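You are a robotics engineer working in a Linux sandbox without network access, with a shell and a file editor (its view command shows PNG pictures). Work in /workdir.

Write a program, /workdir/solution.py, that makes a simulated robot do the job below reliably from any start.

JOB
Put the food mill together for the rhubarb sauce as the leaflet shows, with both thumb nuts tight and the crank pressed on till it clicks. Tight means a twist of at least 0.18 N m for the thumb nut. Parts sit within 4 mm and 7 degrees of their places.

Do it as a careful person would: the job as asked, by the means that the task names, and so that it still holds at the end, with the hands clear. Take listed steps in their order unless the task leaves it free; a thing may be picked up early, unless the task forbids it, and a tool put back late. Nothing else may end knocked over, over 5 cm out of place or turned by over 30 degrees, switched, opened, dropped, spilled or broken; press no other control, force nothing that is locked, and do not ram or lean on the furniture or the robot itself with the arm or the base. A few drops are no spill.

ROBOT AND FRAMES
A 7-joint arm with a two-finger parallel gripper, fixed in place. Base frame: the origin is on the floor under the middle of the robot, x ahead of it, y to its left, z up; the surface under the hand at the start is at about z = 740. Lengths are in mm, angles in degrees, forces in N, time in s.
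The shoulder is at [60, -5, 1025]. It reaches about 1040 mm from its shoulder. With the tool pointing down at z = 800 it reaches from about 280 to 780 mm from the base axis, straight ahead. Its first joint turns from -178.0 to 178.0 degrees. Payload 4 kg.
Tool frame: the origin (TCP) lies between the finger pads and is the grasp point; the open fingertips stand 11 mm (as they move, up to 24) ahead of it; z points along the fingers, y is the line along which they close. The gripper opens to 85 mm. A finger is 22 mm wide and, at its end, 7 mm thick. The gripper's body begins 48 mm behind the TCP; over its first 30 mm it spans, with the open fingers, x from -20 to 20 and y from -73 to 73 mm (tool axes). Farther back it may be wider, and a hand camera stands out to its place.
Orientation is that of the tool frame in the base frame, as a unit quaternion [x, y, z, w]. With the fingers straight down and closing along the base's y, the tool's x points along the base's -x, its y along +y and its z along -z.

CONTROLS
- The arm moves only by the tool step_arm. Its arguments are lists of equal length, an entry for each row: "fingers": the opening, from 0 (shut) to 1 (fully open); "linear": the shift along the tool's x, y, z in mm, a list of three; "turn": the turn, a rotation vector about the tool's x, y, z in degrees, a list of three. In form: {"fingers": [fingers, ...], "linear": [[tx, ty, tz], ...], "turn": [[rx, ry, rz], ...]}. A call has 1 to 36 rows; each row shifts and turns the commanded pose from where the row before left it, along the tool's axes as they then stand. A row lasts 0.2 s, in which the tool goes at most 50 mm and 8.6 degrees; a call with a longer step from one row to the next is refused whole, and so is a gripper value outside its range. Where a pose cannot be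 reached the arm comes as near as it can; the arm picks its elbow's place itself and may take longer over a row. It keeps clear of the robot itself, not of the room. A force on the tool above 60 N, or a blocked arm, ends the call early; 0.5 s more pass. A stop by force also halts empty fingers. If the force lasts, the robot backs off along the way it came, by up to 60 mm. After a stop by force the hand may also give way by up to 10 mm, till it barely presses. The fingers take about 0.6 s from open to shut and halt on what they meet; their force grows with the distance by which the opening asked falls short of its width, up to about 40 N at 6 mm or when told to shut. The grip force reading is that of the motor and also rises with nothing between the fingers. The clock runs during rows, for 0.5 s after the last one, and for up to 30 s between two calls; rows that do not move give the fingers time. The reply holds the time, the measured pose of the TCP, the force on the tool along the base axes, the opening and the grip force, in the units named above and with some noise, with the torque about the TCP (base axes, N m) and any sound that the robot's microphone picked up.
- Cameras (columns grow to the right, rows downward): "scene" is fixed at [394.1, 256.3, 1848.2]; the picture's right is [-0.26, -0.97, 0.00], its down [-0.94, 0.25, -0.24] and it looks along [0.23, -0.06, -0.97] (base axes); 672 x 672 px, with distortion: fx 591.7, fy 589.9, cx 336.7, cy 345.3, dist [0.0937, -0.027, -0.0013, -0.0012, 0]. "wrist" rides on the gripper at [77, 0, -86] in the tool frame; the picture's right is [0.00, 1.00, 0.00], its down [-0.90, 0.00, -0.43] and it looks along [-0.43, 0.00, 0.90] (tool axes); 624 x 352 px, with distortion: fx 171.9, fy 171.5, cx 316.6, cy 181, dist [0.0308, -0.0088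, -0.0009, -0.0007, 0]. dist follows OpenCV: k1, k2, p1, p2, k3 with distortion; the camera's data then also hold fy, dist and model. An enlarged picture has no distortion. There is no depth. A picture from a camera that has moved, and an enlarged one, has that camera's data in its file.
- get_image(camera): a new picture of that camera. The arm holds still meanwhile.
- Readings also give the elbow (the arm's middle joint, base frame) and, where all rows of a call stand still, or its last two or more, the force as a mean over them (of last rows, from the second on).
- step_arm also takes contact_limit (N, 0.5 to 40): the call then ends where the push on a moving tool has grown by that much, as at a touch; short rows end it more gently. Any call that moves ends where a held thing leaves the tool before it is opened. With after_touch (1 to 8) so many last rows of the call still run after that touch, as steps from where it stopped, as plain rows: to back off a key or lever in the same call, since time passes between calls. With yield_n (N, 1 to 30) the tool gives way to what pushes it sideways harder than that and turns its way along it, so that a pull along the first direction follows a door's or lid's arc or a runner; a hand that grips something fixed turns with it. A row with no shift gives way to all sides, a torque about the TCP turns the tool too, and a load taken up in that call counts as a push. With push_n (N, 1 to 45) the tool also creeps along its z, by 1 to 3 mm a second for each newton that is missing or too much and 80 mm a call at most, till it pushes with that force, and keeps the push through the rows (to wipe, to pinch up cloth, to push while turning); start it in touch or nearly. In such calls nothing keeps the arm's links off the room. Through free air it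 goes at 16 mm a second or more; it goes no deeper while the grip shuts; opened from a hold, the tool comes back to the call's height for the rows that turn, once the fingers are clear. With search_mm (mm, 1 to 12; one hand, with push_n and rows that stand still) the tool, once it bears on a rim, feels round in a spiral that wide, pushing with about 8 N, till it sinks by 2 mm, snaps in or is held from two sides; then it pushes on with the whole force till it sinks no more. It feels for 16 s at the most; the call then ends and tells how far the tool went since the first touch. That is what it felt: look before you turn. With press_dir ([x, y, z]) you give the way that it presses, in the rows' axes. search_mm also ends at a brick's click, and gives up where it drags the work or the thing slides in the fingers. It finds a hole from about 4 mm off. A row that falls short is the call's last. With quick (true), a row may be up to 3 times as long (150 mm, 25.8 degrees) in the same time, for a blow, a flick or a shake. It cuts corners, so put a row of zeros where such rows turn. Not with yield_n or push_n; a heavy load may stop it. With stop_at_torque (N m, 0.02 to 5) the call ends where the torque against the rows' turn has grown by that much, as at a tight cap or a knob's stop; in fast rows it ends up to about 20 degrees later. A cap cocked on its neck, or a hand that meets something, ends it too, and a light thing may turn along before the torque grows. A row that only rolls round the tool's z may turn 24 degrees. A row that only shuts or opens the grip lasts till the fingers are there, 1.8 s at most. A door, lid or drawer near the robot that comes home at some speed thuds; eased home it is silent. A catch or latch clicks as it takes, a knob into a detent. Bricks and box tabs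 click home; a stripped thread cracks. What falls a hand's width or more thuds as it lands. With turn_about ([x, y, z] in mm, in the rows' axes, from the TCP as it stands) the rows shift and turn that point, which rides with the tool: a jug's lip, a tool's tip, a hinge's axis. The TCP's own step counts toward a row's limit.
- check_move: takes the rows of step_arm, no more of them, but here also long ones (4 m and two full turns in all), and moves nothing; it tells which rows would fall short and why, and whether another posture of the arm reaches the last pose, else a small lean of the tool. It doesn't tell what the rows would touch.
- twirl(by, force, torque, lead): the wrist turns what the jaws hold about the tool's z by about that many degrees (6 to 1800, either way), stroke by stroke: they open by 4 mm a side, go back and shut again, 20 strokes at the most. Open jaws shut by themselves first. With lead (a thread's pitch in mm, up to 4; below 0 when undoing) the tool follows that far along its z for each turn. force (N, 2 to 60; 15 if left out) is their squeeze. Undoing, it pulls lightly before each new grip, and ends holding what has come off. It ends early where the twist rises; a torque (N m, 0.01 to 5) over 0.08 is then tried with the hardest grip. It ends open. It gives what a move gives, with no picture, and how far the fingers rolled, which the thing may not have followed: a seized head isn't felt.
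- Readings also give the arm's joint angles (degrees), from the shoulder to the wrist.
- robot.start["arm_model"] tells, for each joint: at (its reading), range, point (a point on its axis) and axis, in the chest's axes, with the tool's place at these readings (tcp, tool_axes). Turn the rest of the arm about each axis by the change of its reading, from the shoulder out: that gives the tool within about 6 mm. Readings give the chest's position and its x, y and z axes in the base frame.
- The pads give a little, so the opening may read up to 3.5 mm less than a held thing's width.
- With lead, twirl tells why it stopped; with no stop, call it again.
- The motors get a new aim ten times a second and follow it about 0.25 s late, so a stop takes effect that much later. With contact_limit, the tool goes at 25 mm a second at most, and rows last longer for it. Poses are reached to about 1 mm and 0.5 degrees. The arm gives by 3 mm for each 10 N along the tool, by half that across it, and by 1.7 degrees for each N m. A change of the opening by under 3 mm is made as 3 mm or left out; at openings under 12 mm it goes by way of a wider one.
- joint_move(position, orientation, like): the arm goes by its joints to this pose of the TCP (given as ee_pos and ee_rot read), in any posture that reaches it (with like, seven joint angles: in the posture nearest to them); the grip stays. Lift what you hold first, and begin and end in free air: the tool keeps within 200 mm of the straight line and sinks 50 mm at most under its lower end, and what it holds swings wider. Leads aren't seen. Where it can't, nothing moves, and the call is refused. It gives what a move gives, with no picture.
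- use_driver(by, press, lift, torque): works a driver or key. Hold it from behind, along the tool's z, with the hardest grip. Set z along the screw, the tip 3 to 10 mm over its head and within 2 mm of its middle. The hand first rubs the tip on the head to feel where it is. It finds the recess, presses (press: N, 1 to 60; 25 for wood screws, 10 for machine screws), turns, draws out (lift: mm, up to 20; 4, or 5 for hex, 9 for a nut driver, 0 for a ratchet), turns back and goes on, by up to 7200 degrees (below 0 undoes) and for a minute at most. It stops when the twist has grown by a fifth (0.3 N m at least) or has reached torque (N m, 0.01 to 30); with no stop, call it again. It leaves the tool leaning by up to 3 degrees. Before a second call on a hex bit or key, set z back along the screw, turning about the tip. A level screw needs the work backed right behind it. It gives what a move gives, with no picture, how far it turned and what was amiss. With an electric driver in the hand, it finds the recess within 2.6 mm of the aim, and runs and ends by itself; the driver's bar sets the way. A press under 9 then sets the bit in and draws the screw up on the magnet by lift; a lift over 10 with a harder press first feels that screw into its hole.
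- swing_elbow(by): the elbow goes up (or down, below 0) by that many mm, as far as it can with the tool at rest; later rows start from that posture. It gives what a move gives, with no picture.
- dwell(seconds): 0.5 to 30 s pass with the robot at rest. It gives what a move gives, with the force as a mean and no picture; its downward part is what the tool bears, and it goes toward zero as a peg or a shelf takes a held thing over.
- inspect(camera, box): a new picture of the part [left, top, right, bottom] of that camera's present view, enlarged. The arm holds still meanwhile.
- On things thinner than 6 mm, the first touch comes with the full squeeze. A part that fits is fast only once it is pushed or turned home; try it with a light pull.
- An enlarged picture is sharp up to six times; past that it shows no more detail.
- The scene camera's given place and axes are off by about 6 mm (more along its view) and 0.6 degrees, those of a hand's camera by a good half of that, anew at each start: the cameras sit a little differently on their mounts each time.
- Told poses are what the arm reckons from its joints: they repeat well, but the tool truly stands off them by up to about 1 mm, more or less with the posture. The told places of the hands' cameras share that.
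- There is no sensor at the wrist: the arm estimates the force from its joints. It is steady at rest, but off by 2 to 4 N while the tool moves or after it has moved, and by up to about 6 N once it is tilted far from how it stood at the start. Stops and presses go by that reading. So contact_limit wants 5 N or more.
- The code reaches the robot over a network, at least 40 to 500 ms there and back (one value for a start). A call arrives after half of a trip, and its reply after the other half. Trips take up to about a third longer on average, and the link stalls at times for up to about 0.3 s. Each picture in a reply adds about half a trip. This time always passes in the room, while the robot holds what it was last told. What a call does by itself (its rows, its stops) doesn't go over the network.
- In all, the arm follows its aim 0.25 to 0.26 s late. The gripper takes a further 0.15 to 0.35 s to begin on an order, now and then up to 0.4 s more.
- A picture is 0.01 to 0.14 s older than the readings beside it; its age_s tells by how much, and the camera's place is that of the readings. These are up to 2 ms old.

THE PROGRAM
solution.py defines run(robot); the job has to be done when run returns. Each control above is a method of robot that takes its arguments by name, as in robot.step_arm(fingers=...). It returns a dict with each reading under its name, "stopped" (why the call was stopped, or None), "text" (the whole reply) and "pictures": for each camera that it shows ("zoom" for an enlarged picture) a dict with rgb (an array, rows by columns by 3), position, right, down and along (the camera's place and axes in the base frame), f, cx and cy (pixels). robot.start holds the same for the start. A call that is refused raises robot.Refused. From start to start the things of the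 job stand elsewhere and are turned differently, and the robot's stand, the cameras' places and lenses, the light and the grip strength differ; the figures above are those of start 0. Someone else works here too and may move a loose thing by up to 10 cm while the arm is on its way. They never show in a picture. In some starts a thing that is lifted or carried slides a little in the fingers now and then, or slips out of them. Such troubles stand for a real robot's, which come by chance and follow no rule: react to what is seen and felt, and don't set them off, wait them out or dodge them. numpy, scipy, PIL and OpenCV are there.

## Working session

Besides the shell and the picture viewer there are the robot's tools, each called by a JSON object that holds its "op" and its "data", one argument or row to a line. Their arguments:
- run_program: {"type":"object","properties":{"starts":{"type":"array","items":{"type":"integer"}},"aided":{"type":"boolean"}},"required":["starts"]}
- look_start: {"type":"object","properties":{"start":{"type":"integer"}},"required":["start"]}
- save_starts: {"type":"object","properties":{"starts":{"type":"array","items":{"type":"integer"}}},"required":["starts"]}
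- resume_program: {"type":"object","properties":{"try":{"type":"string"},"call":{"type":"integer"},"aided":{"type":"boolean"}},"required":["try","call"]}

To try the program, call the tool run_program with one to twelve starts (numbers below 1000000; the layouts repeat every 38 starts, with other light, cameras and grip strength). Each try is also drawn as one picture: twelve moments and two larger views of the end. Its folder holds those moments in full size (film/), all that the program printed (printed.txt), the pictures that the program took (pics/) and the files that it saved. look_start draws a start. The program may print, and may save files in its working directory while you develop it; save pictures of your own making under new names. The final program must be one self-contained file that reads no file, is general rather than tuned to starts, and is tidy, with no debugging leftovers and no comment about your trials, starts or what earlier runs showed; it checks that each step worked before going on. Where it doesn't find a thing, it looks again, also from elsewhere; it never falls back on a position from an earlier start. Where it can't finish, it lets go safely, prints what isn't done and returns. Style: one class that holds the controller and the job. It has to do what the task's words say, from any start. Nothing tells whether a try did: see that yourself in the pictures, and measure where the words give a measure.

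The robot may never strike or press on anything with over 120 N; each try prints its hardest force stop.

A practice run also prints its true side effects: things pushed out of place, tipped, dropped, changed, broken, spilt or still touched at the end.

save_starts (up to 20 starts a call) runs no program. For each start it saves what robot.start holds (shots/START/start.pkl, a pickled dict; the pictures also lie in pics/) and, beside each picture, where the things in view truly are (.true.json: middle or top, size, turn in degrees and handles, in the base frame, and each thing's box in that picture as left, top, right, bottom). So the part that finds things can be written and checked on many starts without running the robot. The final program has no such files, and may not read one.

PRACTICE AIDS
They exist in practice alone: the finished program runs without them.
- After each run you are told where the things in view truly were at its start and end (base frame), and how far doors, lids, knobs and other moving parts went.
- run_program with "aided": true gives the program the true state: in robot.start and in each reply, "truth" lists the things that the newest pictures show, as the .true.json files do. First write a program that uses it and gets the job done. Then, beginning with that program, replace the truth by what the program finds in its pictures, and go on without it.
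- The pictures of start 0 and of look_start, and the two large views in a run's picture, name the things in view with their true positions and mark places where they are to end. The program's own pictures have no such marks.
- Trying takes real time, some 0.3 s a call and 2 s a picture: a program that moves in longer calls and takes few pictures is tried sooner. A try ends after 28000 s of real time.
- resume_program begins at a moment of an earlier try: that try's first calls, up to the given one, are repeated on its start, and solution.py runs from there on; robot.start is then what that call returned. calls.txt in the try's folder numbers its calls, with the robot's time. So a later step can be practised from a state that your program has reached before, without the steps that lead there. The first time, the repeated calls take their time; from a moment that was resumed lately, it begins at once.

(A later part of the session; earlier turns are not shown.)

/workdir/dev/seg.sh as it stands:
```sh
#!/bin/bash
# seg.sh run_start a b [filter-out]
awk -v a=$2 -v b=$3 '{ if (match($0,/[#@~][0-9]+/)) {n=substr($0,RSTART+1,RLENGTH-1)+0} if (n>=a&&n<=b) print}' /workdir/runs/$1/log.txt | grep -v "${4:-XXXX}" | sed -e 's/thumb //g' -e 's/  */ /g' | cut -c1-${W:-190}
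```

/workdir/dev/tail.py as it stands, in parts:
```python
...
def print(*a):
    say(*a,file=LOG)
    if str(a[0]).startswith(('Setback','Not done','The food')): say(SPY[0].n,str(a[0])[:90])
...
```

```bash
cd /workdir && cat mont.py; cat dev/lib.py; cat src/d_vision.py
```

```text
import sys
from PIL import Image
def mont(out,cols,files,sc=1):
    ims=[Image.open(f).convert('RGB') for f in files]
    ims=[i.resize((int(i.width*sc),int(i.height*sc)),Image.LANCZOS) for i in ims]
    w=max(i.width for i in ims);h=max(i.height for i in ims)
    M=Image.new('RGB',(w*cols,h*((len(ims)+cols-1)//cols)))
    for k,i in enumerate(ims): M.paste(i,(w*(k%cols),h*(k//cols)))
    M.save(out)
if __name__=='__main__':
    mont(sys.argv[1],int(sys.argv[2]),sys.argv[4:],float(sys.argv[3]))
import glob,pickle,json,sys,time
for _f in sorted(glob.glob('/workdir/src/*.py')): exec(compile(open(_f).read(),_f,'exec'))
np.set_printoptions(suppress=True,precision=2,linewidth=200)
def tile(ims,cols,out,labels=None):
    h=max(i.shape[0] for i in ims);w=max(i.shape[1] for i in ims)
    o=np.zeros((h*((len(ims)+cols-1)//cols),w*cols,3),np.uint8)
    for k,i in enumerate(ims):
        i=np.ascontiguousarray(i[:,:,::-1])
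        if labels: cv2.putText(i,str(labels[k]),(3,15),0,.5,(0,0,0),3);cv2.putText(i,str(labels[k]),(3,15),0,.5,(0,255,255),1)
        o[h*(k//cols):h*(k//cols)+i.shape[0],w*(k%cols):w*(k%cols)+i.shape[1]]=i
    cv2.imwrite(out,o)
def mkview(pic,cam,mounts=None):
    T=pose(pic['position']); T[:3,:3]=np.c_[pic['right'],pic['down'],pic['along']]
    T=frame(T[:3,3],T[:3,1],T[:3,2])
    if mounts: T=T@mounts[cam]
    return Record(rgb=pic['rgb'],T=T,f=pic['f'],centre=np.array([pic['cx'],pic['cy']]),fields={},others=[],camera=cam,doubt=.3 if cam=='wrist' else 2)
def overlay(v,shape,T,sc=1,crop=None,others=None):
    im=cv2.resize(v.rgb,None,fx=sc,fy=sc,interpolation=cv2.INTER_CUBIC)
    _,px,_=outline_in(v,shape,T,v.others if others is None else others); px=(px+.5)*sc-.5
    for u in np.round(px).astype(int):
        if 0<=u[0]<im.shape[1]-1 and 0<=u[1]<im.shape[0]-1:
            im[u[1],u[0]]=(0,255,0)
            if sc>1.2: cv2.circle(im,(int(u[0]),int(u[1])),1,(0,255,0),-1)
    if crop and len(px):
        lo=np.maximum(px.min(0)-crop,0).astype(int);hi=np.maximum((px.max(0)+crop).astype(int),lo+5); im=im[lo[1]:hi[1],lo[0]:hi[0]]
    return im
KINDS={k.name:k for k in (STAND,BOWL,LEG,PAN,DISC,PADDLE,SPRING,BRIDGE,NUT,CRANK,PARTS_BOARD,PAN_BOARD,LEAFLET)}
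def loadm(f):
    s=FoodMill.__new__(FoodMill); d=pickle.load(open('/workdir/runs/'+f,'rb')); vars(s).update(d)
    for t in s.things: t.kind=KINDS[t.kind]
    s.held=s.things[d['held'][0]] if d['held'] else None
    return s
def survey_data(f):
    d=pickle.load(open(f,'rb')); tiles=[mkview(p|dict(rgb=cv2.imdecode(p['rgb'],1)),'scene') for p in d['tiles']]
    names={t['name'] for t in d['truth']}
    return tiles,d['truth']+[t for t in d['start']['truth'] if t['name'] not in names]
def unpack(v):
    return Record(**vars(v)|dict(rgb=cv2.imdecode(v.rgb,1),fields={}))
def loadfit(f):
    name,T0,T,tool,views,truth=pickle.load(open(f,'rb'))
    return KINDS[name],T0,T,tool,[unpack(v) for v in views],truth


# ---------------------------------------------------------------- fitting shapes to pictures

def project(view, points):
    p = apply(inv(view.T), points)
    return view.f * p[..., :2] / np.maximum(p[..., 2:], 1.0) + view.centre


def rays(view, pixels):
    xy = (np.asarray(pixels, float) - view.centre) / view.f
    return unit(np.concatenate([xy, np.ones_like(xy[..., :1])], -1)) @ view.T[:3, :3].T


def on_level(view, pixels, z):
    ray = rays(view, pixels)
    return view.T[:3, 3] + ray * (z - view.T[2, 3]) / np.minimum(ray[..., 2:], -1e-3)


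def in_picture(view, pixels, margin=3):
    return ((pixels >= margin) & (pixels < np.array(view.rgb.shape[1::-1]) - margin - 1)).all(-1)


def pixel_size(view, point):
    return max(apply(inv(view.T), point)[2], 20.0) / view.f


def sample(image, pixels):
    return cv2.remap(image, pixels.astype(np.float32), None, cv2.INTER_LINEAR)


def edge_field(rgb, tint=None, blur=0.8):
    """For each pixel the edge's strength times the cosine and the sine of twice its direction."""
    layers = tint(rgb) if tint else np.log(rgb.astype(np.float32) + 25)
    layers = cv2.GaussianBlur(layers, (0, 0), blur)
    gx, gy = (np.atleast_3d(cv2.Scharr(layers, -1, *d, scale=1 / 32)) for d in ((1, 0), (0, 1)))
    field = np.dstack([(gx * gx - gy * gy).sum(2), (2 * gx * gy).sum(2)])
    return field / np.sqrt(np.linalg.norm(field, axis=2, keepdims=True) + 1e-12)


def edge_response(field, twice):
    """The strength of the edges that run in the direction whose double angle is given."""
    size = np.hypot(field[..., 0], field[..., 1]) + 1e-9
    agreement = np.maximum((field[..., 0] * np.cos(twice) + field[..., 1] * np.sin(twice)) / size, 0)
    return size * agreement ** 3


def outline_in(view, shape, T, others=()):
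    """The shape's visible contour: its points, their pixels and the normals in the picture."""
    points, tangents = contours(shape, T, view.T[:3, 3], others)
    pixels = project(view, apply(T, points))
    along = unit(project(view, apply(T, points + 0.1 * tangents)) - pixels)
    return points, pixels, along[:, ::-1] * [1, -1]


def match_edges(view, kind, T, reach):
    """Pairs the contour with edges up to reach away: points, normals of the edges' planes of sight,
    and for each point how well an edge right at it bears it out."""
    points, pixels, normals = outline_in(view, kind.shape, T, view.others)
    keep = in_picture(view, pixels)
    points, pixels, normals = points[keep], pixels[keep], normals[keep]
    if len(points) < 6:
        return np.zeros((0, 3)), np.zeros((0, 3)), np.zeros(0), np.zeros(0)
    if kind.tint not in view.fields:
        view.fields[kind.tint] = edge_field(view.rgb, kind.tint)
    span = max(reach / pixel_size(view, apply(T, points.mean(0))), 1.6)
    step = 0.5 if span < 6 else 1.0
    offsets = np.arange(-np.ceil(span + 1), np.ceil(span + 1) + 0.01, step)
    along = normals[:, ::-1] * [1, -1]
    across = pixels[:, None] + offsets[:, None] * normals[:, None]
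    field = sum(sample(view.fields[kind.tint], across + s * along[:, None]) for s in (-1.5, 0, 1.5)) / 3
    strength = edge_response(field, 2 * np.arctan2(normals[:, 1:], normals[:, :1]))
    left, middle, right = strength[:, :-2], strength[:, 1:-1], strength[:, 2:]
    peak = (middle >= left) & (middle > right)
    merit = peak * middle / (middle + 0.08) * np.exp(-1.5 * (offsets[1:-1] / span) ** 2)
    best = np.arange(len(points)), merit.argmax(1)
    bend = np.minimum(left[best] - 2 * middle[best] + right[best], -1e-6)
    offset = offsets[1:-1][best[1]] + step * np.clip((left[best] - right[best]) / (2 * bend), -0.5, 0.5)
    weight = peak[best] * middle[best] ** 2 / (middle[best] ** 2 + 0.022 ** 2)
    hit = pixels + offset[:, None] * normals
    planes = unit(np.cross(rays(view, hit), rays(view, hit + along)))
    return points, planes, weight, weight * np.exp(-(offset / span) ** 4)


def fit(kind, T, views, slack=(20,) * 6, reaches=(3, 2, 1.2, 0.8), prior=None, axes=None):
    """Moves the pose T till the shape's contour lies on the views' edges.  slack tells how far it
    may stray from prior, along and about the frame axes.  Gives the pose and the share that fits."""
    prior = T if prior is None else prior
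    axes = pose(apply(prior, kind.middle)) if axes is None else axes
    stiffness = 1 / np.square(np.r_[slack, np.repeat([v.doubt for v in views], 3)])
    state = np.zeros(len(stiffness))
    D = inv(axes) @ T @ inv(prior) @ axes
    state[:6] = np.r_[D[:3, 3], rotvec(D)]
    shifts = state[6:].reshape(-1, 3)
    for reach in reaches:
        pairs = [match_edges(v, kind, shifted(T, s), reach) for v, s in zip(views, shifts)]
        for width in (reach, 0.6 * reach, 0.4 * reach, 0.4 * reach):
            A, b = np.diag(stiffness), -stiffness * state
            for i, (points, planes, weight, _) in enumerate(pairs):
                points = apply(T, points)
                error = ((points + shifts[i] - views[i].T[:3, 3]) * planes).sum(1)
                J = np.zeros((len(points), len(state)))
                J[:, :3] = planes @ axes[:3, :3]
                J[:, 3:6] = np.radians(np.cross(points - apply(axes, state[:3]), planes) @ axes[:3, :3])
                J[:, 6 + 3 * i:9 + 3 * i] = planes
                w = weight / (1 + (error / width) ** 2) ** 2 / 0.4 ** 2
                A += J.T @ (J * w[:, None])
                b -= J.T @ (w * error)
            state += np.linalg.solve(A, b)
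            T = axes @ pose(state[:3], state[3:6]) @ inv(axes) @ prior
    support = np.concatenate([match_edges(v, kind, shifted(T, s), kind.blur)[3] for v, s in zip(views, shifts)])
    return T, float(support.sum() / max(len(support), 25))


def best_fit(fits):
    return max(fits, key=lambda pair: pair[1])


def favouring_first(fits, margin):
    return max(fits, key=lambda pair: pair[1] + margin * (pair is fits[0]))


def distinct(kind, fits, count, apart=(3, 10)):
    """The best of the (pose, share) pairs, leaving out those that repeat a better one."""
    kept = []
    for T, share in sorted(fits, key=lambda pair: -pair[1]):
        if len(kept) < count and all(max(np.divide(mismatch(kind, T, other), apart)) > 1 for other, _ in kept):
            kept.append((T, share))
    return kept


def mismatch(kind, A, B):
    """The distance and the angle between two poses of a part, its symmetry allowed for."""
    D = inv(B) @ A
    tilt = min(tilt_of(D), 180 - tilt_of(D)) if kind is LEG or kind is SPRING else tilt_of(D)
    twist = wrap(bearing(with_axis(D, Z)[:3, 0]), kind.period) if kind.period else 0
    return norm(apply(D, kind.middle) - kind.middle), float(np.hypot(tilt, twist))


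def went_along(before, after, points):
    """The share of the camera's shift between two views by which what they show at the points has moved too."""
    shift = (after.T - before.T)[:3, 3]
    for view in (before, after):
        points = points[in_picture(view, project(view, points))]
        for shape, T in view.others:
            points = points[~hidden(shape, apply(inv(T), points), apply(inv(T), view.T[:3, 3]))]
    if len(points) < 50:
        return 0.0

    def shades(view, share):
        return np.log(sample(view.rgb, project(view, points + share * shift)[None]) + 25.0)

    return min(np.linspace(0, 1, 21), key=lambda share: np.abs(shades(after, share) - shades(before, 0)).mean())


def shrunk(view, image, scale):
    """A smaller copy of the view with this image, and maps of its edges in twelve directions."""
    image = cv2.resize(image, None, fx=scale, fy=scale, interpolation=cv2.INTER_AREA)
    field = edge_field(image, np.float32 if image.ndim == 2 else None)
    maps = (edge_response(field, np.float32(np.pi * k / 6)) for k in range(12))
    maps = [cv2.GaussianBlur(cv2.dilate(np.uint8(255 * m / (m + 0.05)), np.ones((3, 3))), (0, 0), 0.9) for m in maps]
    return Record(T=view.T, f=view.f * scale, centre=(view.centre + 0.5) * scale - 0.5, rgb=image, maps=np.array(maps))


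def stencil(view, kind, T, count):
    """Up to count points of the contour: where they are, their pixels and the edge map that each belongs in."""
    points, pixels, normals = (a[::len(a) // count + 1] for a in outline_in(view, kind.shape, T))
    return apply(T, points), pixels, np.round(np.arctan2(normals[:, 1], normals[:, 0]) * 12 / np.pi).astype(int) % 12


def slide(kind, view, poses, n):
    """Slides the contour in each pose by up to n pixels over the edge maps; gives the best (pose, score) of each."""
    windows = sliding_window_view(np.pad(view.maps, ((0, 0), (n, n), (n, n))), (2 * n + 1,) * 2, (1, 2))
    trials = []
    for T in poses:
        _, pixels, bins = stencil(view, kind, T, 160)
        keep = in_picture(view, pixels, 0)
        u, v = np.round(pixels[keep]).astype(int).T
        score = windows[bins[keep], v, u].sum(0, dtype=np.uint16)
        row, column = np.unravel_index(score.argmax(), score.shape)
        point = apply(T, kind.middle)
        middle = on_level(view, project(view, point) + [column - n, row - n], point[2])
        trials.append((shifted(T, middle - point), score.max() / 255 / (len(pixels) + 8)))
    return trials


def recognise(kind, view, point, turns, window):
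    """Tries the part in each of the turns within window of the point; gives the best (pose, share) pairs."""
    grain = 0.35 + kind.radius / 110
    small = shrunk(view, kind.tint(view.rgb) if kind.tint else view.rgb, pixel_size(view, point) / grain)
    trials = slide(kind, small, [shifted(turn @ pose(-kind.middle), point) for turn in turns], int(window / grain))
    slack = (5, 5, 2) + ((8, 8, 8) if max(map(tilt_of, turns)) > 1 else (0.3, 0.3, 8))
    best = sorted(trials, key=lambda pair: -pair[1])[:80]
    return distinct(kind, [fit(kind, T, [view], slack) for T, _ in distinct(kind, best, 10)], 5)


def sight_disc(view, point, window):
    """The (pose, share) of the sieve disc in the view of a camera whose own place is not yet well known."""
    ray = unit(point - view.T[:3, 3])
    guesses = [T for depth in (-11, 0, 11)
               for T, _ in recognise(DISC, view, point + depth * ray, rest_turns(DISC), window)[:2]]
    return best_fit(fit(DISC, T, [view], (10, 10, 10, 8, 8, 1), (5, 3, 2, 1.2, 0.8)) for T in guesses)


def sieve_holes(view, T):
    """The pixels of the sieve's holes in a view, and where they lie on the disc if its pose is T."""
    per_mm = 1 / pixel_size(view, T[:3, 3])
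    grey = np.log(view.rgb.astype(np.float32).mean(2) + 15)
    depth = cv2.morphologyEx(grey, cv2.MORPH_BLACKHAT, np.ones((int(3.6 * per_mm) | 1,) * 2))
    dark = depth > np.maximum(0.25, 0.55 * cv2.dilate(depth, np.ones((int(3 * per_mm) | 1,) * 2)))
    _, _, stats, pixels = cv2.connectedComponentsWithStats(dark.astype(np.uint8))
    local = Record(T=inv(T) @ view.T, f=view.f, centre=view.centre)
    area = stats[:, 4] / (np.pi * (1.2 * per_mm) ** 2 * unit(local.T[:3, 3])[2])
    places = on_level(local, pixels, 3)[:, :2]
    keep = (area > 0.4) & (area < 1.5) & (np.linalg.norm(places, axis=1) < 40)
    return pixels[keep], places[keep]


def calibrate(views, T):
    """A correction for each camera's mount, from views of the sieve disc near T and the pose that each shows."""
    sightings, T = [], with_axis(T, np.median([P[:3, 2] for _, P in views], axis=0))
    for view, P in sorted(views, key=lambda pair: -len(sieve_holes(*pair)[0])):
        P = fit(DISC, pose(P[:3, 3], rotvec(T)), [view], (5, 5, 10, 1, 1, 0.01))[0]
        pixels, places = sieve_holes(view, P)
        if len(places) < 100:
            continue
        trials = [places - shift for shift in itertools.product(np.arange(-3, 3.1, 0.25), repeat=2)]
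        places = max(trials, key=lambda p: np.cos((np.linalg.norm(p, axis=1) - 13) * np.pi / 2).sum())
        tree = cKDTree(places)
        yaws = np.arange(0, 360, 0.5) if not sightings else sightings[0].yaw + np.arange(-3, 3, 0.25)
        yaw = max(yaws, key=lambda a: np.exp(-tree.query(apply(spin(a), SIEVE_HOLES)[:, :2])[0] ** 2).sum())
        holes = expected = apply(spin(yaw), SIEVE_HOLES)[:, :2]
        for limit in (1.5, 1.0, 0.5, 0.3):
            miss, index = tree.query(expected)
            near = miss < limit
            if near.sum() < 0.7 * len(places):
                break
            expected = cv2.perspectiveTransform(holes[None], cv2.findHomography(holes[near], places[index[near]])[0])[0]
        else:
            sightings.append(Record(view=view, yaw=yaw, holes=SIEVE_HOLES[near], pixels=pixels[index[near]]))
    if sum(s.view.camera == "wrist" for s in sightings) < 4:
        return None

    def unpack(x):
        disc, wrist, scene = (pose(*part) for part in x[:18].reshape(3, 2, 3))
        return T @ spin(sightings[0].yaw) @ disc, {"wrist": wrist, "scene": scene}

    def underside(x):
        return apply(unpack(x)[0], DISC.shape.cloud)[:, 2].min()

    def errors(x, *levels):
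        disc, mounts = unpack(x)
        out = [x[6:18] / np.repeat([4, 0.4, 7, 0.6], 3), x[18:] / 0.25, (underside(x) - np.array(levels)) / 0.5]
        for s, shift in zip(sightings, x[18:].reshape(-1, 3)):
            eye = Record(T=s.view.T @ mounts[s.view.camera], f=s.view.f, centre=s.view.centre)
            out.append(((project(eye, apply(disc, s.holes) + shift) - s.pixels) / 0.4).ravel())
        return np.concatenate(out)

    rough = least_squares(errors, np.zeros(18 + 3 * len(sightings))).x
    rests_on = [level for level in (TABLE, BOARD) if abs(underside(rough) - level) < 3.5]
    result = least_squares(errors, rough, args=rests_on)
    return unpack(result.x)[1] if np.abs(result.x[18:]).max() < 1.2 and result.fun.std() < 2 else None
```

```bash
cd /workdir && V=runs/051_start201/v; python mont.py t.png 4 0.6 $V/0201_measure_leg0.jpg $V/0201_measure_leg1.jpg $V/0241_measure_leg0.jpg $V/0241_measure_leg1.jpg $V/0446_hold_leg0.jpg $V/0453_hold_leg0.jpg $V/0478_measure_leg0.jpg $V/0478_measure_leg1.jpg $V/0484_measure_stand0.jpg $V/0484_measure_stand1.jpg $V/0506_mill_stand0.jpg $V/0507_hold_pan0.jpg $V/0518_measure_pan0.jpg $V/0518_measure_pan1.jpg $V/0528_measure_stand0.jpg $V/0528_measure_stand1.jpg; grep -a "survey" runs/051_start201/log.txt | cut -c1-600 | head -12
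```

```text
@16 survey leaflet 0.84 [715 224] t0; board 0.70 [478 -43] t0; board 0.59 [492 530] t0; stand 0.75 [484 207] t0; pan 0.79 [553 550] t1; bowl 0.88 [350 585] t1; disc 0.64 [ 518 -169] t7; bridge 0.89 [604 -58] t1; paddle 1.33 [343  14] t0; leg 0.87 [393 418] t0; leg 0.86 [443 423] t0; leg 0.84 [493 428] t0; crank 1.20 [ 328 -151] t99; spring 1.09 [ 437 -187] t39; nut 1.29 [463  22] t2; nut 1.24 [493  98] t15;
@61 survey leaflet 0.84 [715 224] t0; board 0.70 [478 -43] t0; board 0.59 [492 530] t0; stand 0.75 [484 207] t0; pan 0.79 [553 550] t1; bowl 0.87 [350 585] t1; disc 0.61 [ 519 -170] t8; bridge 0.88 [604 -57] t1; paddle 1.33 [343  14] t0; leg 0.88 [393 418] t0; leg 0.86 [443 423] t0; leg 0.84 [493 428] t0; crank 1.20 [ 328 -151] t99; spring 1.12 [ 437 -186] t38; nut 1.29 [463  22] t1; nut 1.26 [494  98] t15;
@221 survey stand 0.75 [499 194] t0; leaflet 0.84 [715 224] t0; board 0.69 [478 -43] t0; board 0.66 [492 530] t0; pan 0.79 [553 550] t1; disc 0.58 [ 518 -169] t12; bridge 0.88 [604 -57] t1; paddle 1.33 [343  14] t0; crank 1.21 [ 328 -151] t99; spring 1.06 [ 438 -187] t18; nut 1.29 [463  22] t1; nut 0.64 [ 863 -362] t28;
@235 survey stand 0.75 [499 194] t0; leaflet 0.84 [715 224] t0; board 0.69 [478 -43] t0; board 0.66 [492 530] t0; pan 0.79 [553 550] t1; disc 0.58 [ 518 -169] t12; bridge 0.88 [604 -57] t1; paddle 1.33 [343  14] t0; crank 1.21 [ 328 -151] t99; spring 1.06 [ 438 -187] t18; nut 1.29 [463  22] t1; nut 0.64 [ 863 -362] t28; leg 0.59 [ 461 -184] t0;
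@294 survey stand 0.75 [499 195] t0; leaflet 0.84 [715 224] t0; board 0.69 [478 -43] t0; board 0.66 [492 530] t0; pan 0.79 [553 550] t1; disc 0.60 [ 518 -169] t16; bridge 0.88 [604 -57] t1; paddle 1.33 [343  14] t0; crank 1.20 [ 328 -151] t99; spring 1.07 [ 437 -187] t39; nut 1.28 [463  22] t0; nut 1.07 [ 495 -170] t147;
@308 survey stand 0.75 [499 195] t0; leaflet 0.84 [715 224] t0; board 0.69 [478 -43] t0; board 0.66 [492 530] t0; pan 0.79 [553 550] t1; disc 0.60 [ 518 -169] t16; bridge 0.88 [604 -57] t1; paddle 1.33 [343  14] t0; crank 1.20 [ 328 -151] t99; spring 1.07 [ 437 -187] t39; nut 1.28 [463  22] t0; nut 1.07 [ 495 -170] t147; leg 0.56 [ 461 -184] t0;
@400 survey stand 0.75 [499 194] t0; leaflet 0.84 [715 224] t0; board 0.68 [478 -43] t0; board 0.66 [492 530] t0; pan 0.79 [553 550] t1; disc 0.83 [ 518 -169] t0; bridge 0.88 [604 -57] t1; paddle 1.33 [343  14] t0; crank 1.21 [ 328 -151] t99; spring 1.09 [ 437 -187] t40; nut 1.30 [463  22] t1; nut 0.64 [ 855 -363] t27;
@414 survey stand 0.75 [499 194] t0; leaflet 0.84 [715 224] t0; board 0.68 [478 -43] t0; board 0.66 [492 530] t0; pan 0.79 [553 550] t1; disc 0.83 [ 518 -169] t0; bridge 0.88 [604 -57] t1; paddle 1.33 [343  14] t0; crank 1.21 [ 328 -151] t99; spring 1.09 [ 437 -187] t40; nut 1.30 [463  22] t1; nut 0.64 [ 855 -363] t27;
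@431 survey stand 0.75 [499 194] t0; leaflet 0.84 [715 224] t0; board 0.68 [478 -43] t0; board 0.66 [492 530] t0; pan 0.79 [553 550] t1; disc 0.83 [ 518 -169] t0; bridge 0.88 [604 -57] t1; paddle 1.33 [343  14] t0; crank 1.21 [ 328 -151] t99; spring 1.09 [ 437 -187] t40; nut 1.30 [463  22] t1; nut 0.64 [ 855 -363] t27; leg 0.79 [503 416] t0;
```

View /workdir/t.png

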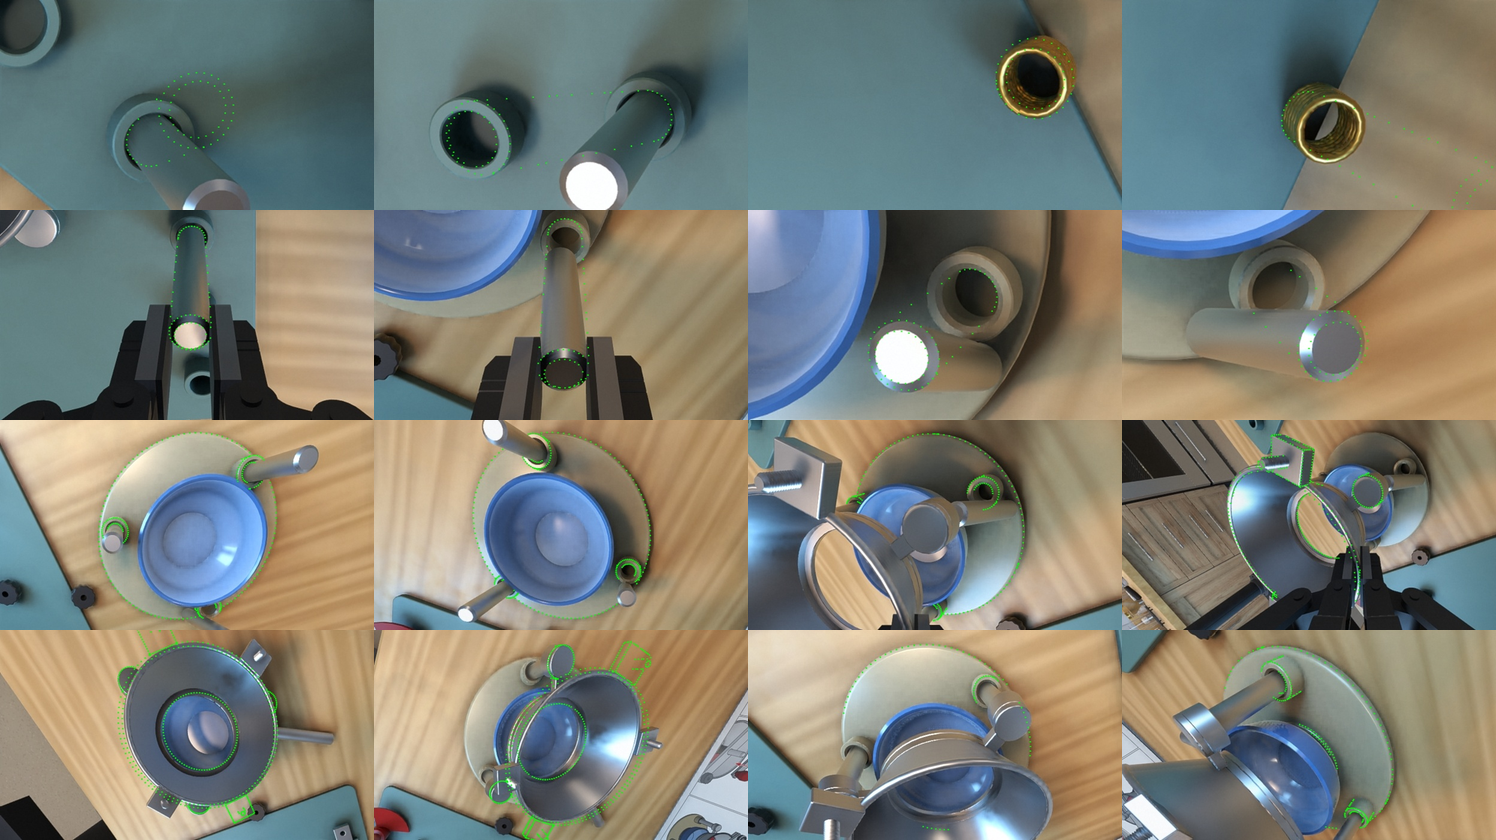

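```bash
cd /workdir && grep -a "@ cal" runs/04[79]_*/log.txt runs/05[01]_*/log.txt | sed -e 's/.log.txt:@ cal//' -e "s/'wrist'.*'scene'//" -e 's/array//' | tr -s ' ' | awk '{print}' | cut -c1-100 | grep -v "\[ *-\?[1-9]" | head -30; echo; python - <<'E'
import re,glob
for tag in ('loose','fitted'):
    out=[]
    for f in sorted(glob.glob('/workdir/runs/04[4-9]_*/log.txt')+glob.glob('/workdir/runs/05*/log.txt')):
        for l in open(f,errors='ignore'):
            m=re.match(r'@(\d+) measure leg share ([\d.]+) at \[(.*?)\]',l)
            if m:
                z=float(m[3].split()[-1])
                if (tag=='fitted')==(793<z<796.5): out.append((float(m[2]),f.split('/')[-2],int(m[1])))
    out.sort(); print(tag,len(out),out[:14],out[len(out)//2])
out=[]
for f in sorted(glob.glob('/workdir/runs/0[345]*/log.txt')):
    L=open(f,errors='ignore').read().split('\n')
    for i,l in enumerate(L):
        m=re.match(r'@(\d+) hold (\w+[ a-z]*) share ([\d.]+)',l)
        if m and 'in hand' in L[i+1]:
            v=[float(x) for x in re.search(r'\[(.*?)\]',L[i+1])[1].split()]
            if abs(v[2])>5 or abs(v[4])>6: out.append((m[2],f.split('/')[-2],int(m[1]),m[3],v[2],v[4]))
for o in sorted(out): 
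    if o[0] in('leg','paddle'): print(*o)
E
```

```text
runs/047_start152 {: ([-0.15, 2.99, 6.78, -0.09, 0.38, -0.38])}
runs/047_start154 {: ([ -0.8 , 5.08, -11.92, -0.24, 0.62, -0.18])}
runs/047_start155 {: ([-0.47, 4.65, -6.25, 0.45, -0.18, 0.18])}
runs/047_start158 {: ([ 0.33, -1.67, -2.94, 0.29, -0.28, -0.59])}
runs/047_start160 {: ([-0.72, 6.83, -2.11, 0.18, -0.35, -0.87])}
runs/050_start175 {: ([ 0.08, -1.49, -4.62, -0.42, 0.5 , -0.01])}
runs/050_start179 {: ([ 0.89, -4.11, 5.57, 0.5 , -0.41, -0.25])}
runs/050_start191 None
runs/050_start192 {: ([-0.97, 1.17, -0.09, 0.39, -0.69, 0.06])}
runs/050_start193 {: ([ 0.82, -2.12, -3.17, -0.04, -0.1 , -0.15])}
runs/050_start195 {: ([ 0.13, 0.2 , -10.27, 0.67, 0.27, -0.22])}
runs/051_start201 {: ([ 0., -0., 0., 0., 0., 0.])}
runs/051_start205 {: ([ 0.1 , -4.5 , 10.32, 0.15, -0.3 , -0.49])}

loose 173 [(0.31, '047_start153', 467), (0.33, '047_start153', 721), (0.35, '047_start153', 678), (0.39, '047_start153', 354), (0.39, '047_start153', 630), (0.45, '047_start153', 657), (0.46, '047_start153', 603), (0.46, '051_start201', 201), (0.51, '051_start201', 277), (0.52, '047_start153', 559), (0.53, '047_start153', 408), (0.54, '051_start201', 383), (0.57, '047_start153', 381), (0.58, '047_start153', 586)] (0.87, '049_start167', 130)
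fitted 150 [(0.38, '047_start153', 794), (0.39, '047_start153', 514), (0.49, '049_start172', 261), (0.51, '047_start153', 767), (0.61, '051_start201', 314), (0.75, '051_start201', 478), (0.85, '050_start191', 200), (0.86, '047_start153', 155), (0.86, '047_start154', 156), (0.87, '047_start152', 241), (0.87, '051_start199', 153), (0.88, '049_start171', 204), (0.88, '050_start177', 190), (0.88, '050_start190', 241)] (0.93, '049_start167', 236)
leg 039_start121 265 0.87 8.79 -0.64
leg 039_start121 272 0.84 9.08 -0.53
leg 039_start129 261 0.88 15.08 0.65
leg 039_start129 272 0.86 14.88 0.76
leg 047_start153 287 0.45 11.45 -23.83
leg 047_start153 299 0.72 14.54 -13.05
leg 049_start164 136 0.79 5.93 0.22
leg 049_start164 143 0.84 6.07 0.35
leg 051_start201 446 0.89 19.85 -0.37
leg 051_start201 453 0.73 18.81 7.0
paddle 047_start156 331 0.88 7.09 -0.32
```

```bash
cd /workdir && cat src/b_shape.py src/e_grips.py; W=220 dev/seg.sh 051_start201 518 546 zzz | cut -c1-220
```

```text
# ---------------------------------------------------------------- solids

def solid(cones=(), boxes=(), edges=(), cloud=(), skin=()):
    """cones and boxes hide what is behind them; edges are points with their tangents and, on a wire,
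    its signed radius; cloud samples the surface; skin is points of round walls (axis x, y, radius, z, slope)."""
    return Record(cones=np.reshape(cones, (-1, 6)), boxes=np.reshape(boxes, (-1, 3, 4)),
                  edges=np.reshape(edges, (-1, 7)), cloud=np.reshape(cloud, (-1, 3)),
                  skin=np.reshape(skin, (-1, 5)))


def union(*solids):
    return solid(**{key: np.concatenate([vars(s)[key] for s in solids]) for key in vars(solids[0])})


def spread(length, step):
    n = max(1, int(round(length / step)))
    return (np.arange(n) + 0.5) / n


def ring(r, z, at=(0, 0), wire=0):
    a = 360 * spread(2 * np.pi * r, 1.2 + r / 25)
    return solid(edges=np.c_[r * heading(a) + [*at, z], heading(a + 90), 0 * a + wire])


def line(p, q):
    p, q = np.array(p, float), np.array(q, float)
    s = spread(norm(q - p), 1.3 + norm(q - p) / 90)[:, None]
    return solid(edges=np.c_[p + s * (q - p), 0 * s + unit(q - p), 0 * s])


def lathe(profile, rings=(), at=(0, 0), grain=3.5):
    """A solid of revolution; its (radius, z) profile runs up the outside; rings are its sharp corners."""
    pieces = [ring(*profile[i], at) for i in rings]
    for (r0, z0), (r1, z1) in zip(profile, profile[1:]):
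        length = np.hypot(r1 - r0, z1 - z0)
        pieces.append(solid(cones=[*at, r0, z0, r1, z1]))
        if z1 > z0:
            pieces.append(solid(skin=[[*at, r0 + s * (r1 - r0), z0 + s * (z1 - z0), (r1 - r0) / (z1 - z0)]
                                      for s in spread(length, 1.3 + length / 40)]))
        for s in np.linspace(0, 1, int(length / grain) + 1, endpoint=False):
            r = r0 + s * (r1 - r0)
            pieces.append(solid(cloud=r * heading(360 * spread(2 * np.pi * r, grain)) + [*at, z0 + s * (z1 - z0)]))
    return union(*pieces)


def block(low, high, T=np.eye(4), edges=True, grain=3.5):
    low, high = np.minimum(low, high), np.maximum(low, high)
    T, half = T @ pose((low + high) / 2), (high - low) / 2
    grid = np.stack(np.meshgrid(*[np.linspace(-1, 1, int(2 * h / grain) + 2) for h in half]), -1).reshape(-1, 3)
    pieces = [solid(boxes=inv(T)[:3] / half[:, None], cloud=apply(T, grid[np.abs(grid).max(1) == 1] * half))]
    for axis, a, b in itertools.product(range(3 if edges else 0), (-1, 1), (-1, 1)):
        pieces.append(line(*apply(T, [np.roll([end, a, b], axis) * half for end in (-1, 1)])))
    return union(*pieces)


def hidden(shape, points, eye):
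    """Which of the points the shape hides from the eye, all in the shape's frame."""
    ray, near, far = unit(eye - points), 0.9, np.linalg.norm(eye - points, axis=1, keepdims=True)
    out = np.zeros(len(points), bool)
    with np.errstate(all="ignore"):
        if len(shape.cones):
            cx, cy, r0, z0, r1, z1 = shape.cones.T
            px, py, pz = points[:, :1] - cx, points[:, 1:2] - cy, points[:, 2:] - z0
            dx, dy, dz = ray[:, :1], ray[:, 1:2], ray[:, 2:]
            rise = np.where(z1 == z0, 0.01, z1 - z0)
            k = (r1 - r0) / rise
            r = r0 + k * pz
            a, b = dx * dx + dy * dy - (k * dz) ** 2, px * dx + py * dy - r * k * dz
            root = np.sqrt(b * b - a * (px * px + py * py - r * r))
            for t in ((root - b) / a, (-root - b) / a):
                out |= ((t > near) & (t < far) & (np.abs((pz + t * dz) / rise - 0.5) <= 0.5)).any(1)
        if len(shape.boxes):
            p = np.einsum("bij,nj->inb", shape.boxes[..., :3], points) + shape.boxes[..., 3].T[:, None]
            d = np.einsum("bij,nj->inb", shape.boxes[..., :3], ray)
            enter, leave = (-p / d - 1 / np.abs(d)).max(0), (-p / d + 1 / np.abs(d)).min(0)
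            out |= ((leave > enter + 0.3) & (leave > near) & (enter < far)).any(1)
    return out


def contours(shape, T, eye, others=()):
    """Points and tangents of the edges and the outline that the eye sees, in the shape's frame."""
    e = apply(inv(T), eye)
    cx, cy, r, z, k = shape.skin.T
    cos = (r + k * (e[2] - z)) / np.maximum(np.hypot(e[0] - cx, e[1] - cy), 1e-6)
    points, tangents, wire = np.split(shape.edges, [3, 6], axis=1)
    found = [np.c_[points + wire * unit(np.cross(tangents, e - points)), tangents]]
    for side in (-1, 1):
        out = heading(np.degrees(np.arctan2(e[1] - cy, e[0] - cx) + side * np.arccos(np.clip(cos, -1, 1))))
        rim = np.c_[np.c_[cx, cy, z] + (r[:, None] + 0.03) * out, unit(k[:, None] * out + Z)]
        found.append(rim[np.abs(cos) < 0.97])
    found = np.concatenate(found)
    foreshortening = np.linalg.norm(np.cross(found[:, 3:], unit(e - found[:, :3])), axis=1)
    found = found[foreshortening > 0.9 * (np.arange(len(found)) * 0.618 % 1) + 0.05]
    found = found[~hidden(shape, found[:, :3], e)]
    for other, place in others:
        found = found[~hidden(other, apply(inv(place) @ T, found[:, :3]), apply(inv(place), eye))]
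    return found[:, :3], found[:, 3:]


def box_gap(boxes, points):
    """The least distance from the boxes to the points; below 0 if a point is inside."""
    if not len(points):
        return np.inf
    boxes = boxes.astype(points.dtype)
    half = 1 / np.linalg.norm(boxes[..., :3], axis=2, keepdims=True)
    out = (np.abs(boxes[..., :3] @ points.T + boxes[..., 3:]) - 1) * half
    return float((np.sqrt(np.square(np.maximum(out, 0)).sum(1)) + np.minimum(out.max(1), 0)).min())


# ---------------------------------------------------------------- how parts rest and how they are held

def leanings(most, step):
    """Turns that spread the z axis evenly up to most from the upright."""
    return [spin(tilt, heading(a)) for tilt in np.arange(0, most + 1, step)
            for a in 360 * spread(360 * np.sin(np.radians(tilt)), step)]


def rest_turns(kind):
    """The ways in which a part may lie on the table, on a board or across a board's edge."""
    if kind is CRANK:
        return [spin(yaw) @ spin(pitch - 17 * (roll == 180), Y) @ spin(roll, X) for yaw in range(0, 360, 8)
                for pitch in (-10, 0, 10) for roll in (0, -20, 20, -60, 60, -80, 80, -100, 100, 180)]
    if kind is PADDLE:
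        return [lean @ spin(yaw) for lean in leanings(36, 6) for yaw in range(0, 180, 12)]
    if kind is NUT:
        return leanings(180, 12)
    if kind is SPRING:
        return leanings(90, 10)
    if kind is LEG:
        return [pose()] + [spin(90, heading(a)) for a in range(0, 180, 4)]
    if kind is DISC or kind is BOWL:
        return leanings(16, 4)
    if kind is PAN:
        return [lean @ spin(yaw) for lean in leanings(10, 5) for yaw in range(0, 360, 3)]
    if kind is BRIDGE:
        return [spin(yaw) @ spin(pitch, Y) @ spin(roll, X) for yaw in range(0, 180, 2)
                for pitch in (-6, -3, 0, 3, 6) for roll in (-15, 0, 15)]
    return [spin(yaw) for yaw in range(0, kind.period, 2)]


def all_turns(kind):
    """Every way in which a part may have come to lie after a fall."""
    return [lean @ spin(yaw) for lean in leanings(180, 14 if kind.period else 7)
            for yaw in range(0, kind.period or 1, 18)]


def side_turns(kind):
    """Pairs of turns that lay a part on either side with its top toward -x, the best pair first.  An upside-down
    crank can only be tipped that way, with room for a finger under it, and rolls the rest."""
    if kind is CRANK:
        return [[pose(room * Z, -90 * s * Z) @ spin(s * roll, X) for s in (1, -1)]
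                for room, roll in ((0, 80), (13, 80), (13, 95), (13, 110), (13, 126))]
    return [[spin(-90, Y) @ spin(roll) for roll in (90, 270)]] if kind.radius < 45 else []


def like_poses(kind, T):
    """T and, for a part whose two ends are alike, T turned over."""
    over = T @ pose(kind.middle, 180 * X) @ pose(-kind.middle)
    return [T, over] if kind.name in ("leg", "spring", "bridge") else [T]


def on_table(thing):
    return apply(thing.T, thing.kind.middle)[2] < TABLE + 80


def resting(kind, spot, turn):
    """The pose in which the part, so turned, has its middle over the spot and its foot at the turn's height."""
    T = turn @ pose(-kind.middle)
    return shifted(T, spot + (turn[2, 3] - apply(T, kind.shape.cloud)[:, 2].min()) * Z)


def grip(at, width, azimuth, pitch, bite, cost=0.0, wall=0.0, aside=0.0):
    """A hold on the point at of a part, the fingertips going bite beyond it.  The fingers close across
    azimuth; the tool is pitched about that line and, on a sloping wall, laid along it.  Moving the pads
    aside lets a leaning hand bite deeper."""
    G = spin(azimuth) @ spin(180 + wall, X) @ spin(pitch, Y) @ pose([aside, 0, bite - fingertip(width)])
    return Record(G=shifted(G, at), width=width, pitch=pitch, bite=bite, cost=cost + 0.5 * abs(pitch))


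def rim_grips(kind, most_pitch):
    radius, z, wall, width, bite = (48.1, 36, 12.2, 4, 11) if kind is BOWL else (59.3, 43.5, 24, 3, 14)
    return [grip(radius * heading(a) + z * Z, width + abs(pitch) // 30 * 3, a - side * 90, pitch, bite, abs(pitch),
                 -side * wall) for a in range(0, 360, 5) if kind is BOWL or 30 <= a % 180 <= 150
            for side in (1, -1) for pitch in range(-most_pitch, most_pitch + 1, 10)]


def stem_grips(at, width, bites, most_pitch, azimuths=range(0, 360, 10)):
    return [grip(at, width, a, pitch, bite, 6 * rank) for a in azimuths
            for pitch in range(-most_pitch, most_pitch + 1, 5) for rank, bite in enumerate(bites)]


def bridge_grips(most_pitch, bites, walls):
    return [grip(3.4 * Z, 22, a, pitch, bite, 2.5 * (7 - bite) + 6 * abs(wall), wall) for a in (0, 180)
            for pitch in range(-most_pitch, most_pitch + 1, 5) for bite in bites for wall in walls]


def fitting_grips(kind):
    """The holds with which a part can go into the mill."""
    if kind is BOWL or kind is PAN:
        return rim_grips(kind, 20)
    if kind is BRIDGE:
        return bridge_grips(25, (7, 5, 1.8), (0, -3, 3, -7, 7))
    if kind is CRANK:
        return stem_grips(10 * Z, 22, (7, 4), 25, [a + b for a in (0, 180) for b in (0, -20, 20, -40, 40)])
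    height, width, bites, pitch = {"leg": (72, 14, (12, 6), 50), "sieve disc": (14, 12, (9, 7, 5), 25),
                                   "paddle": (78, 12, (12,), 30), "spring": (13, 18, (8, 5), 25),
                                   "thumb nut": (10, 25, (6, 4, 2), 40)}[kind.name]
    return stem_grips(height * Z, width, bites, pitch)


def righting_grips(kind):
    """The holds with which a part can be stood up, or laid where it is easier to take."""
    if kind is CRANK:
        return [grip([44, 0, 24], 21.5, a, pitch, bite, (9 - bite) ** 2 + abs(aside), aside=aside)
                for a in range(0, 360, 10) for pitch in range(-180, 180, 5)
                for bite in (9, 7, 5, 3) for aside in (0, -4, 4)]
    if kind is NUT:
        by_corner = [grip(10 * Z, 25, a, side * pitch, 0, 20, aside=-side * aside) for a in range(0, 360, 10)
                     for side in (1, -1) for pitch, aside in ((125, 7), (130, 6.4), (135, 5.8), (140, 5.2))]
        return stem_grips(10 * Z, 25, (5, 3, 1), 150) + by_corner
    if kind is BOWL or kind is PAN:
        return rim_grips(kind, 60)
    if kind is BRIDGE:
        return bridge_grips(50, (7, 5, 1.8, -1), range(-24, 25, 6))
    height, width, bites, pitch = {"spring": (14, 18, (6, 3, 0), 90), "leg": (65, 14, (5, 2, -1), 90),
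                                   "paddle": (60, 12, (8, 4), 130), "sieve disc": (16, 12, (7, 5, 3), 60)}[kind.name]
    return stem_grips(height * Z, width, bites, pitch)


def nut_width(yaw):
    """The opening at which the fingers meet a thumb nut that is turned so far from its flats."""
    return 25.55 * np.cos(np.radians(22.5 - abs(wrap(yaw, 45))))


def twists_of(kind):
    """The angles through which the hand must be able to turn a part once it is in place."""
    return (0, 30, 60, 90) if kind is NUT else (0,)


def lean_cost(T):
    return np.degrees(np.arccos(np.clip(-T[2, 2], -1, 1))) ** 2 / 60
@518 measure pan share 0.22 at [496.5 197.7 857.9] tilt 4.6 yaw 25.7 moved [5.1 7.3] 
@518 measure pan share 0.40 at [514.6 198.5 849.5] tilt 14.9 yaw -88.8 moved [ 19.6 120.9] 
 #519 swing t858 p[523.2,220.0,932.7] F[0.9,0.8,1.2] w14.7 g0.1 q[27,24,2,100,0,41,134]
 #522 swing t861 p[523.0,220.1,990.5] F[1.8,1.6,0.1] w14.7 g0.0 q[26,20,1,94,0,50,133]
 #523 swing t868 p[434.0,259.1,939.1] F[1.8,1.9,0.7] w14.7 g0.0 q[66,17,39,115,-20,34,13]
 #REFUSED joint_move it found no way there; nothing moved [ 109. 18. 81. 134. -45. 18. -104.]
 #524 swing t873 p[380.6,227.4,940.5] F[1.1,1.7,-0.6] w14.7 g0.0 q[114,14,85,136,-36,16,-112] cont=15
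 #525 swing t880 p[316.0,142.4,843.1] F[1.1,4.0,1.7] w14.7 g0.0 q[53,18,11,137,28,24,3]
 #526 swing t886 p[381.3,226.9,888.8] F[0.4,2.6,0.1] w14.7 g0.0 q[-3,24,-58,138,93,32,117]
@528 measure stand share 0.77 at [499.7 194.8 755.3] tilt 0.0 yaw 31.0 moved [1. 0.3] 
 #529 swing t891 p[339.8,155.7,831.6] F[2.2,2.9,1.7] w14.7 g0.0 q[24,23,-25,136,60,29,60]
 #530 swing t895 p[312.5,141.2,832.2] F[-0.1,2.3,1.6] w14.7 g0.0 q[51,20,9,136,26,25,4]
 #REFUSED joint_move it found no way there; nothing moved [ 110. 18. 81. 134. -45. 17. -105.]
 #531 swing t902 p[381.3,226.9,940.3] F[0.8,0.4,0.0] w14.7 g0.0 q[20,6,-24,133,46,18,164] cont=15
Setback: the arm did not get there
 #532 rise t904 p[381.2,226.3,971.9] F[-1.3,2.7,0.7] w14.7 g0.0 q[-16,4,-61,129,36,24,175]
== begin 4 pan call 532 rt 920 cpu 138
 #533 swing t907 p[501.9,161.1,921.5] F[1.5,1.7,0.0] w14.7 g0.0 q[17,20,-3,109,-1,36,140]
 #536 swing t911 p[501.8,161.2,1040.3] F[1.8,1.9,1.4] w14.7 g0.0 q[16,12,-4,96,0,57,140]
 #537 swing t918 p[427.4,240.3,953.7] F[2.2,1.4,1.5] w14.7 g0.0 q[61,14,37,116,-21,37,17]
 #REFUSED joint_move it found no way there; nothing moved [ 109. 18. 81. 134. -45. 18. -104.]
 #538 swing t922 p[381.9,227.9,940.1] F[1.5,0.3,0.6] w14.7 g0.1 q[113,13,84,136,-36,15,-111] cont=15
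 #539 swing t929 p[315.8,143.9,843.1] F[0.2,1.3,2.1] w14.7 g0.1 q[53,17,11,138,28,23,3]
 #540 swing t935 p[382.0,228.1,889.2] F[0.6,2.4,1.0] w14.7 g0.2 q[-3,24,-58,137,92,31,118]
@542 measure stand share 0.74 at [499.6 194.9 755.2] tilt 0.0 yaw 31.0 moved [0.2 0. ] 
 #543 swing t942 p[340.9,157.8,832.0] F[2.2,0.6,2.4] w14.7 g0.1 q[25,23,-23,136,58,28,63]
 #544 swing t946 p[313.9,142.4,831.7] F[0.6,3.4,2.1] w14.7 g0.1 q[52,20,10,136,24,25,7]
 #REFUSED joint_move it found no way there; nothing moved [ 109. 18. 81. 133. -45. 18. -104.]
 #545 swing t952 p[381.7,228.2,940.2] F[0.3,0.6,1.2] w14.7 g0.0 q[17,6,-27,133,46,18,165] cont=15
Setback: the arm did not get there
 #546 rise t954 p[382.0,228.1,971.8] F[2.8,1.0,-1.2] w14.7 g0.0 q[-19,6,-64,128,36,25,175]
== begin 4 pan call 546 rt 948 cpu 140
```

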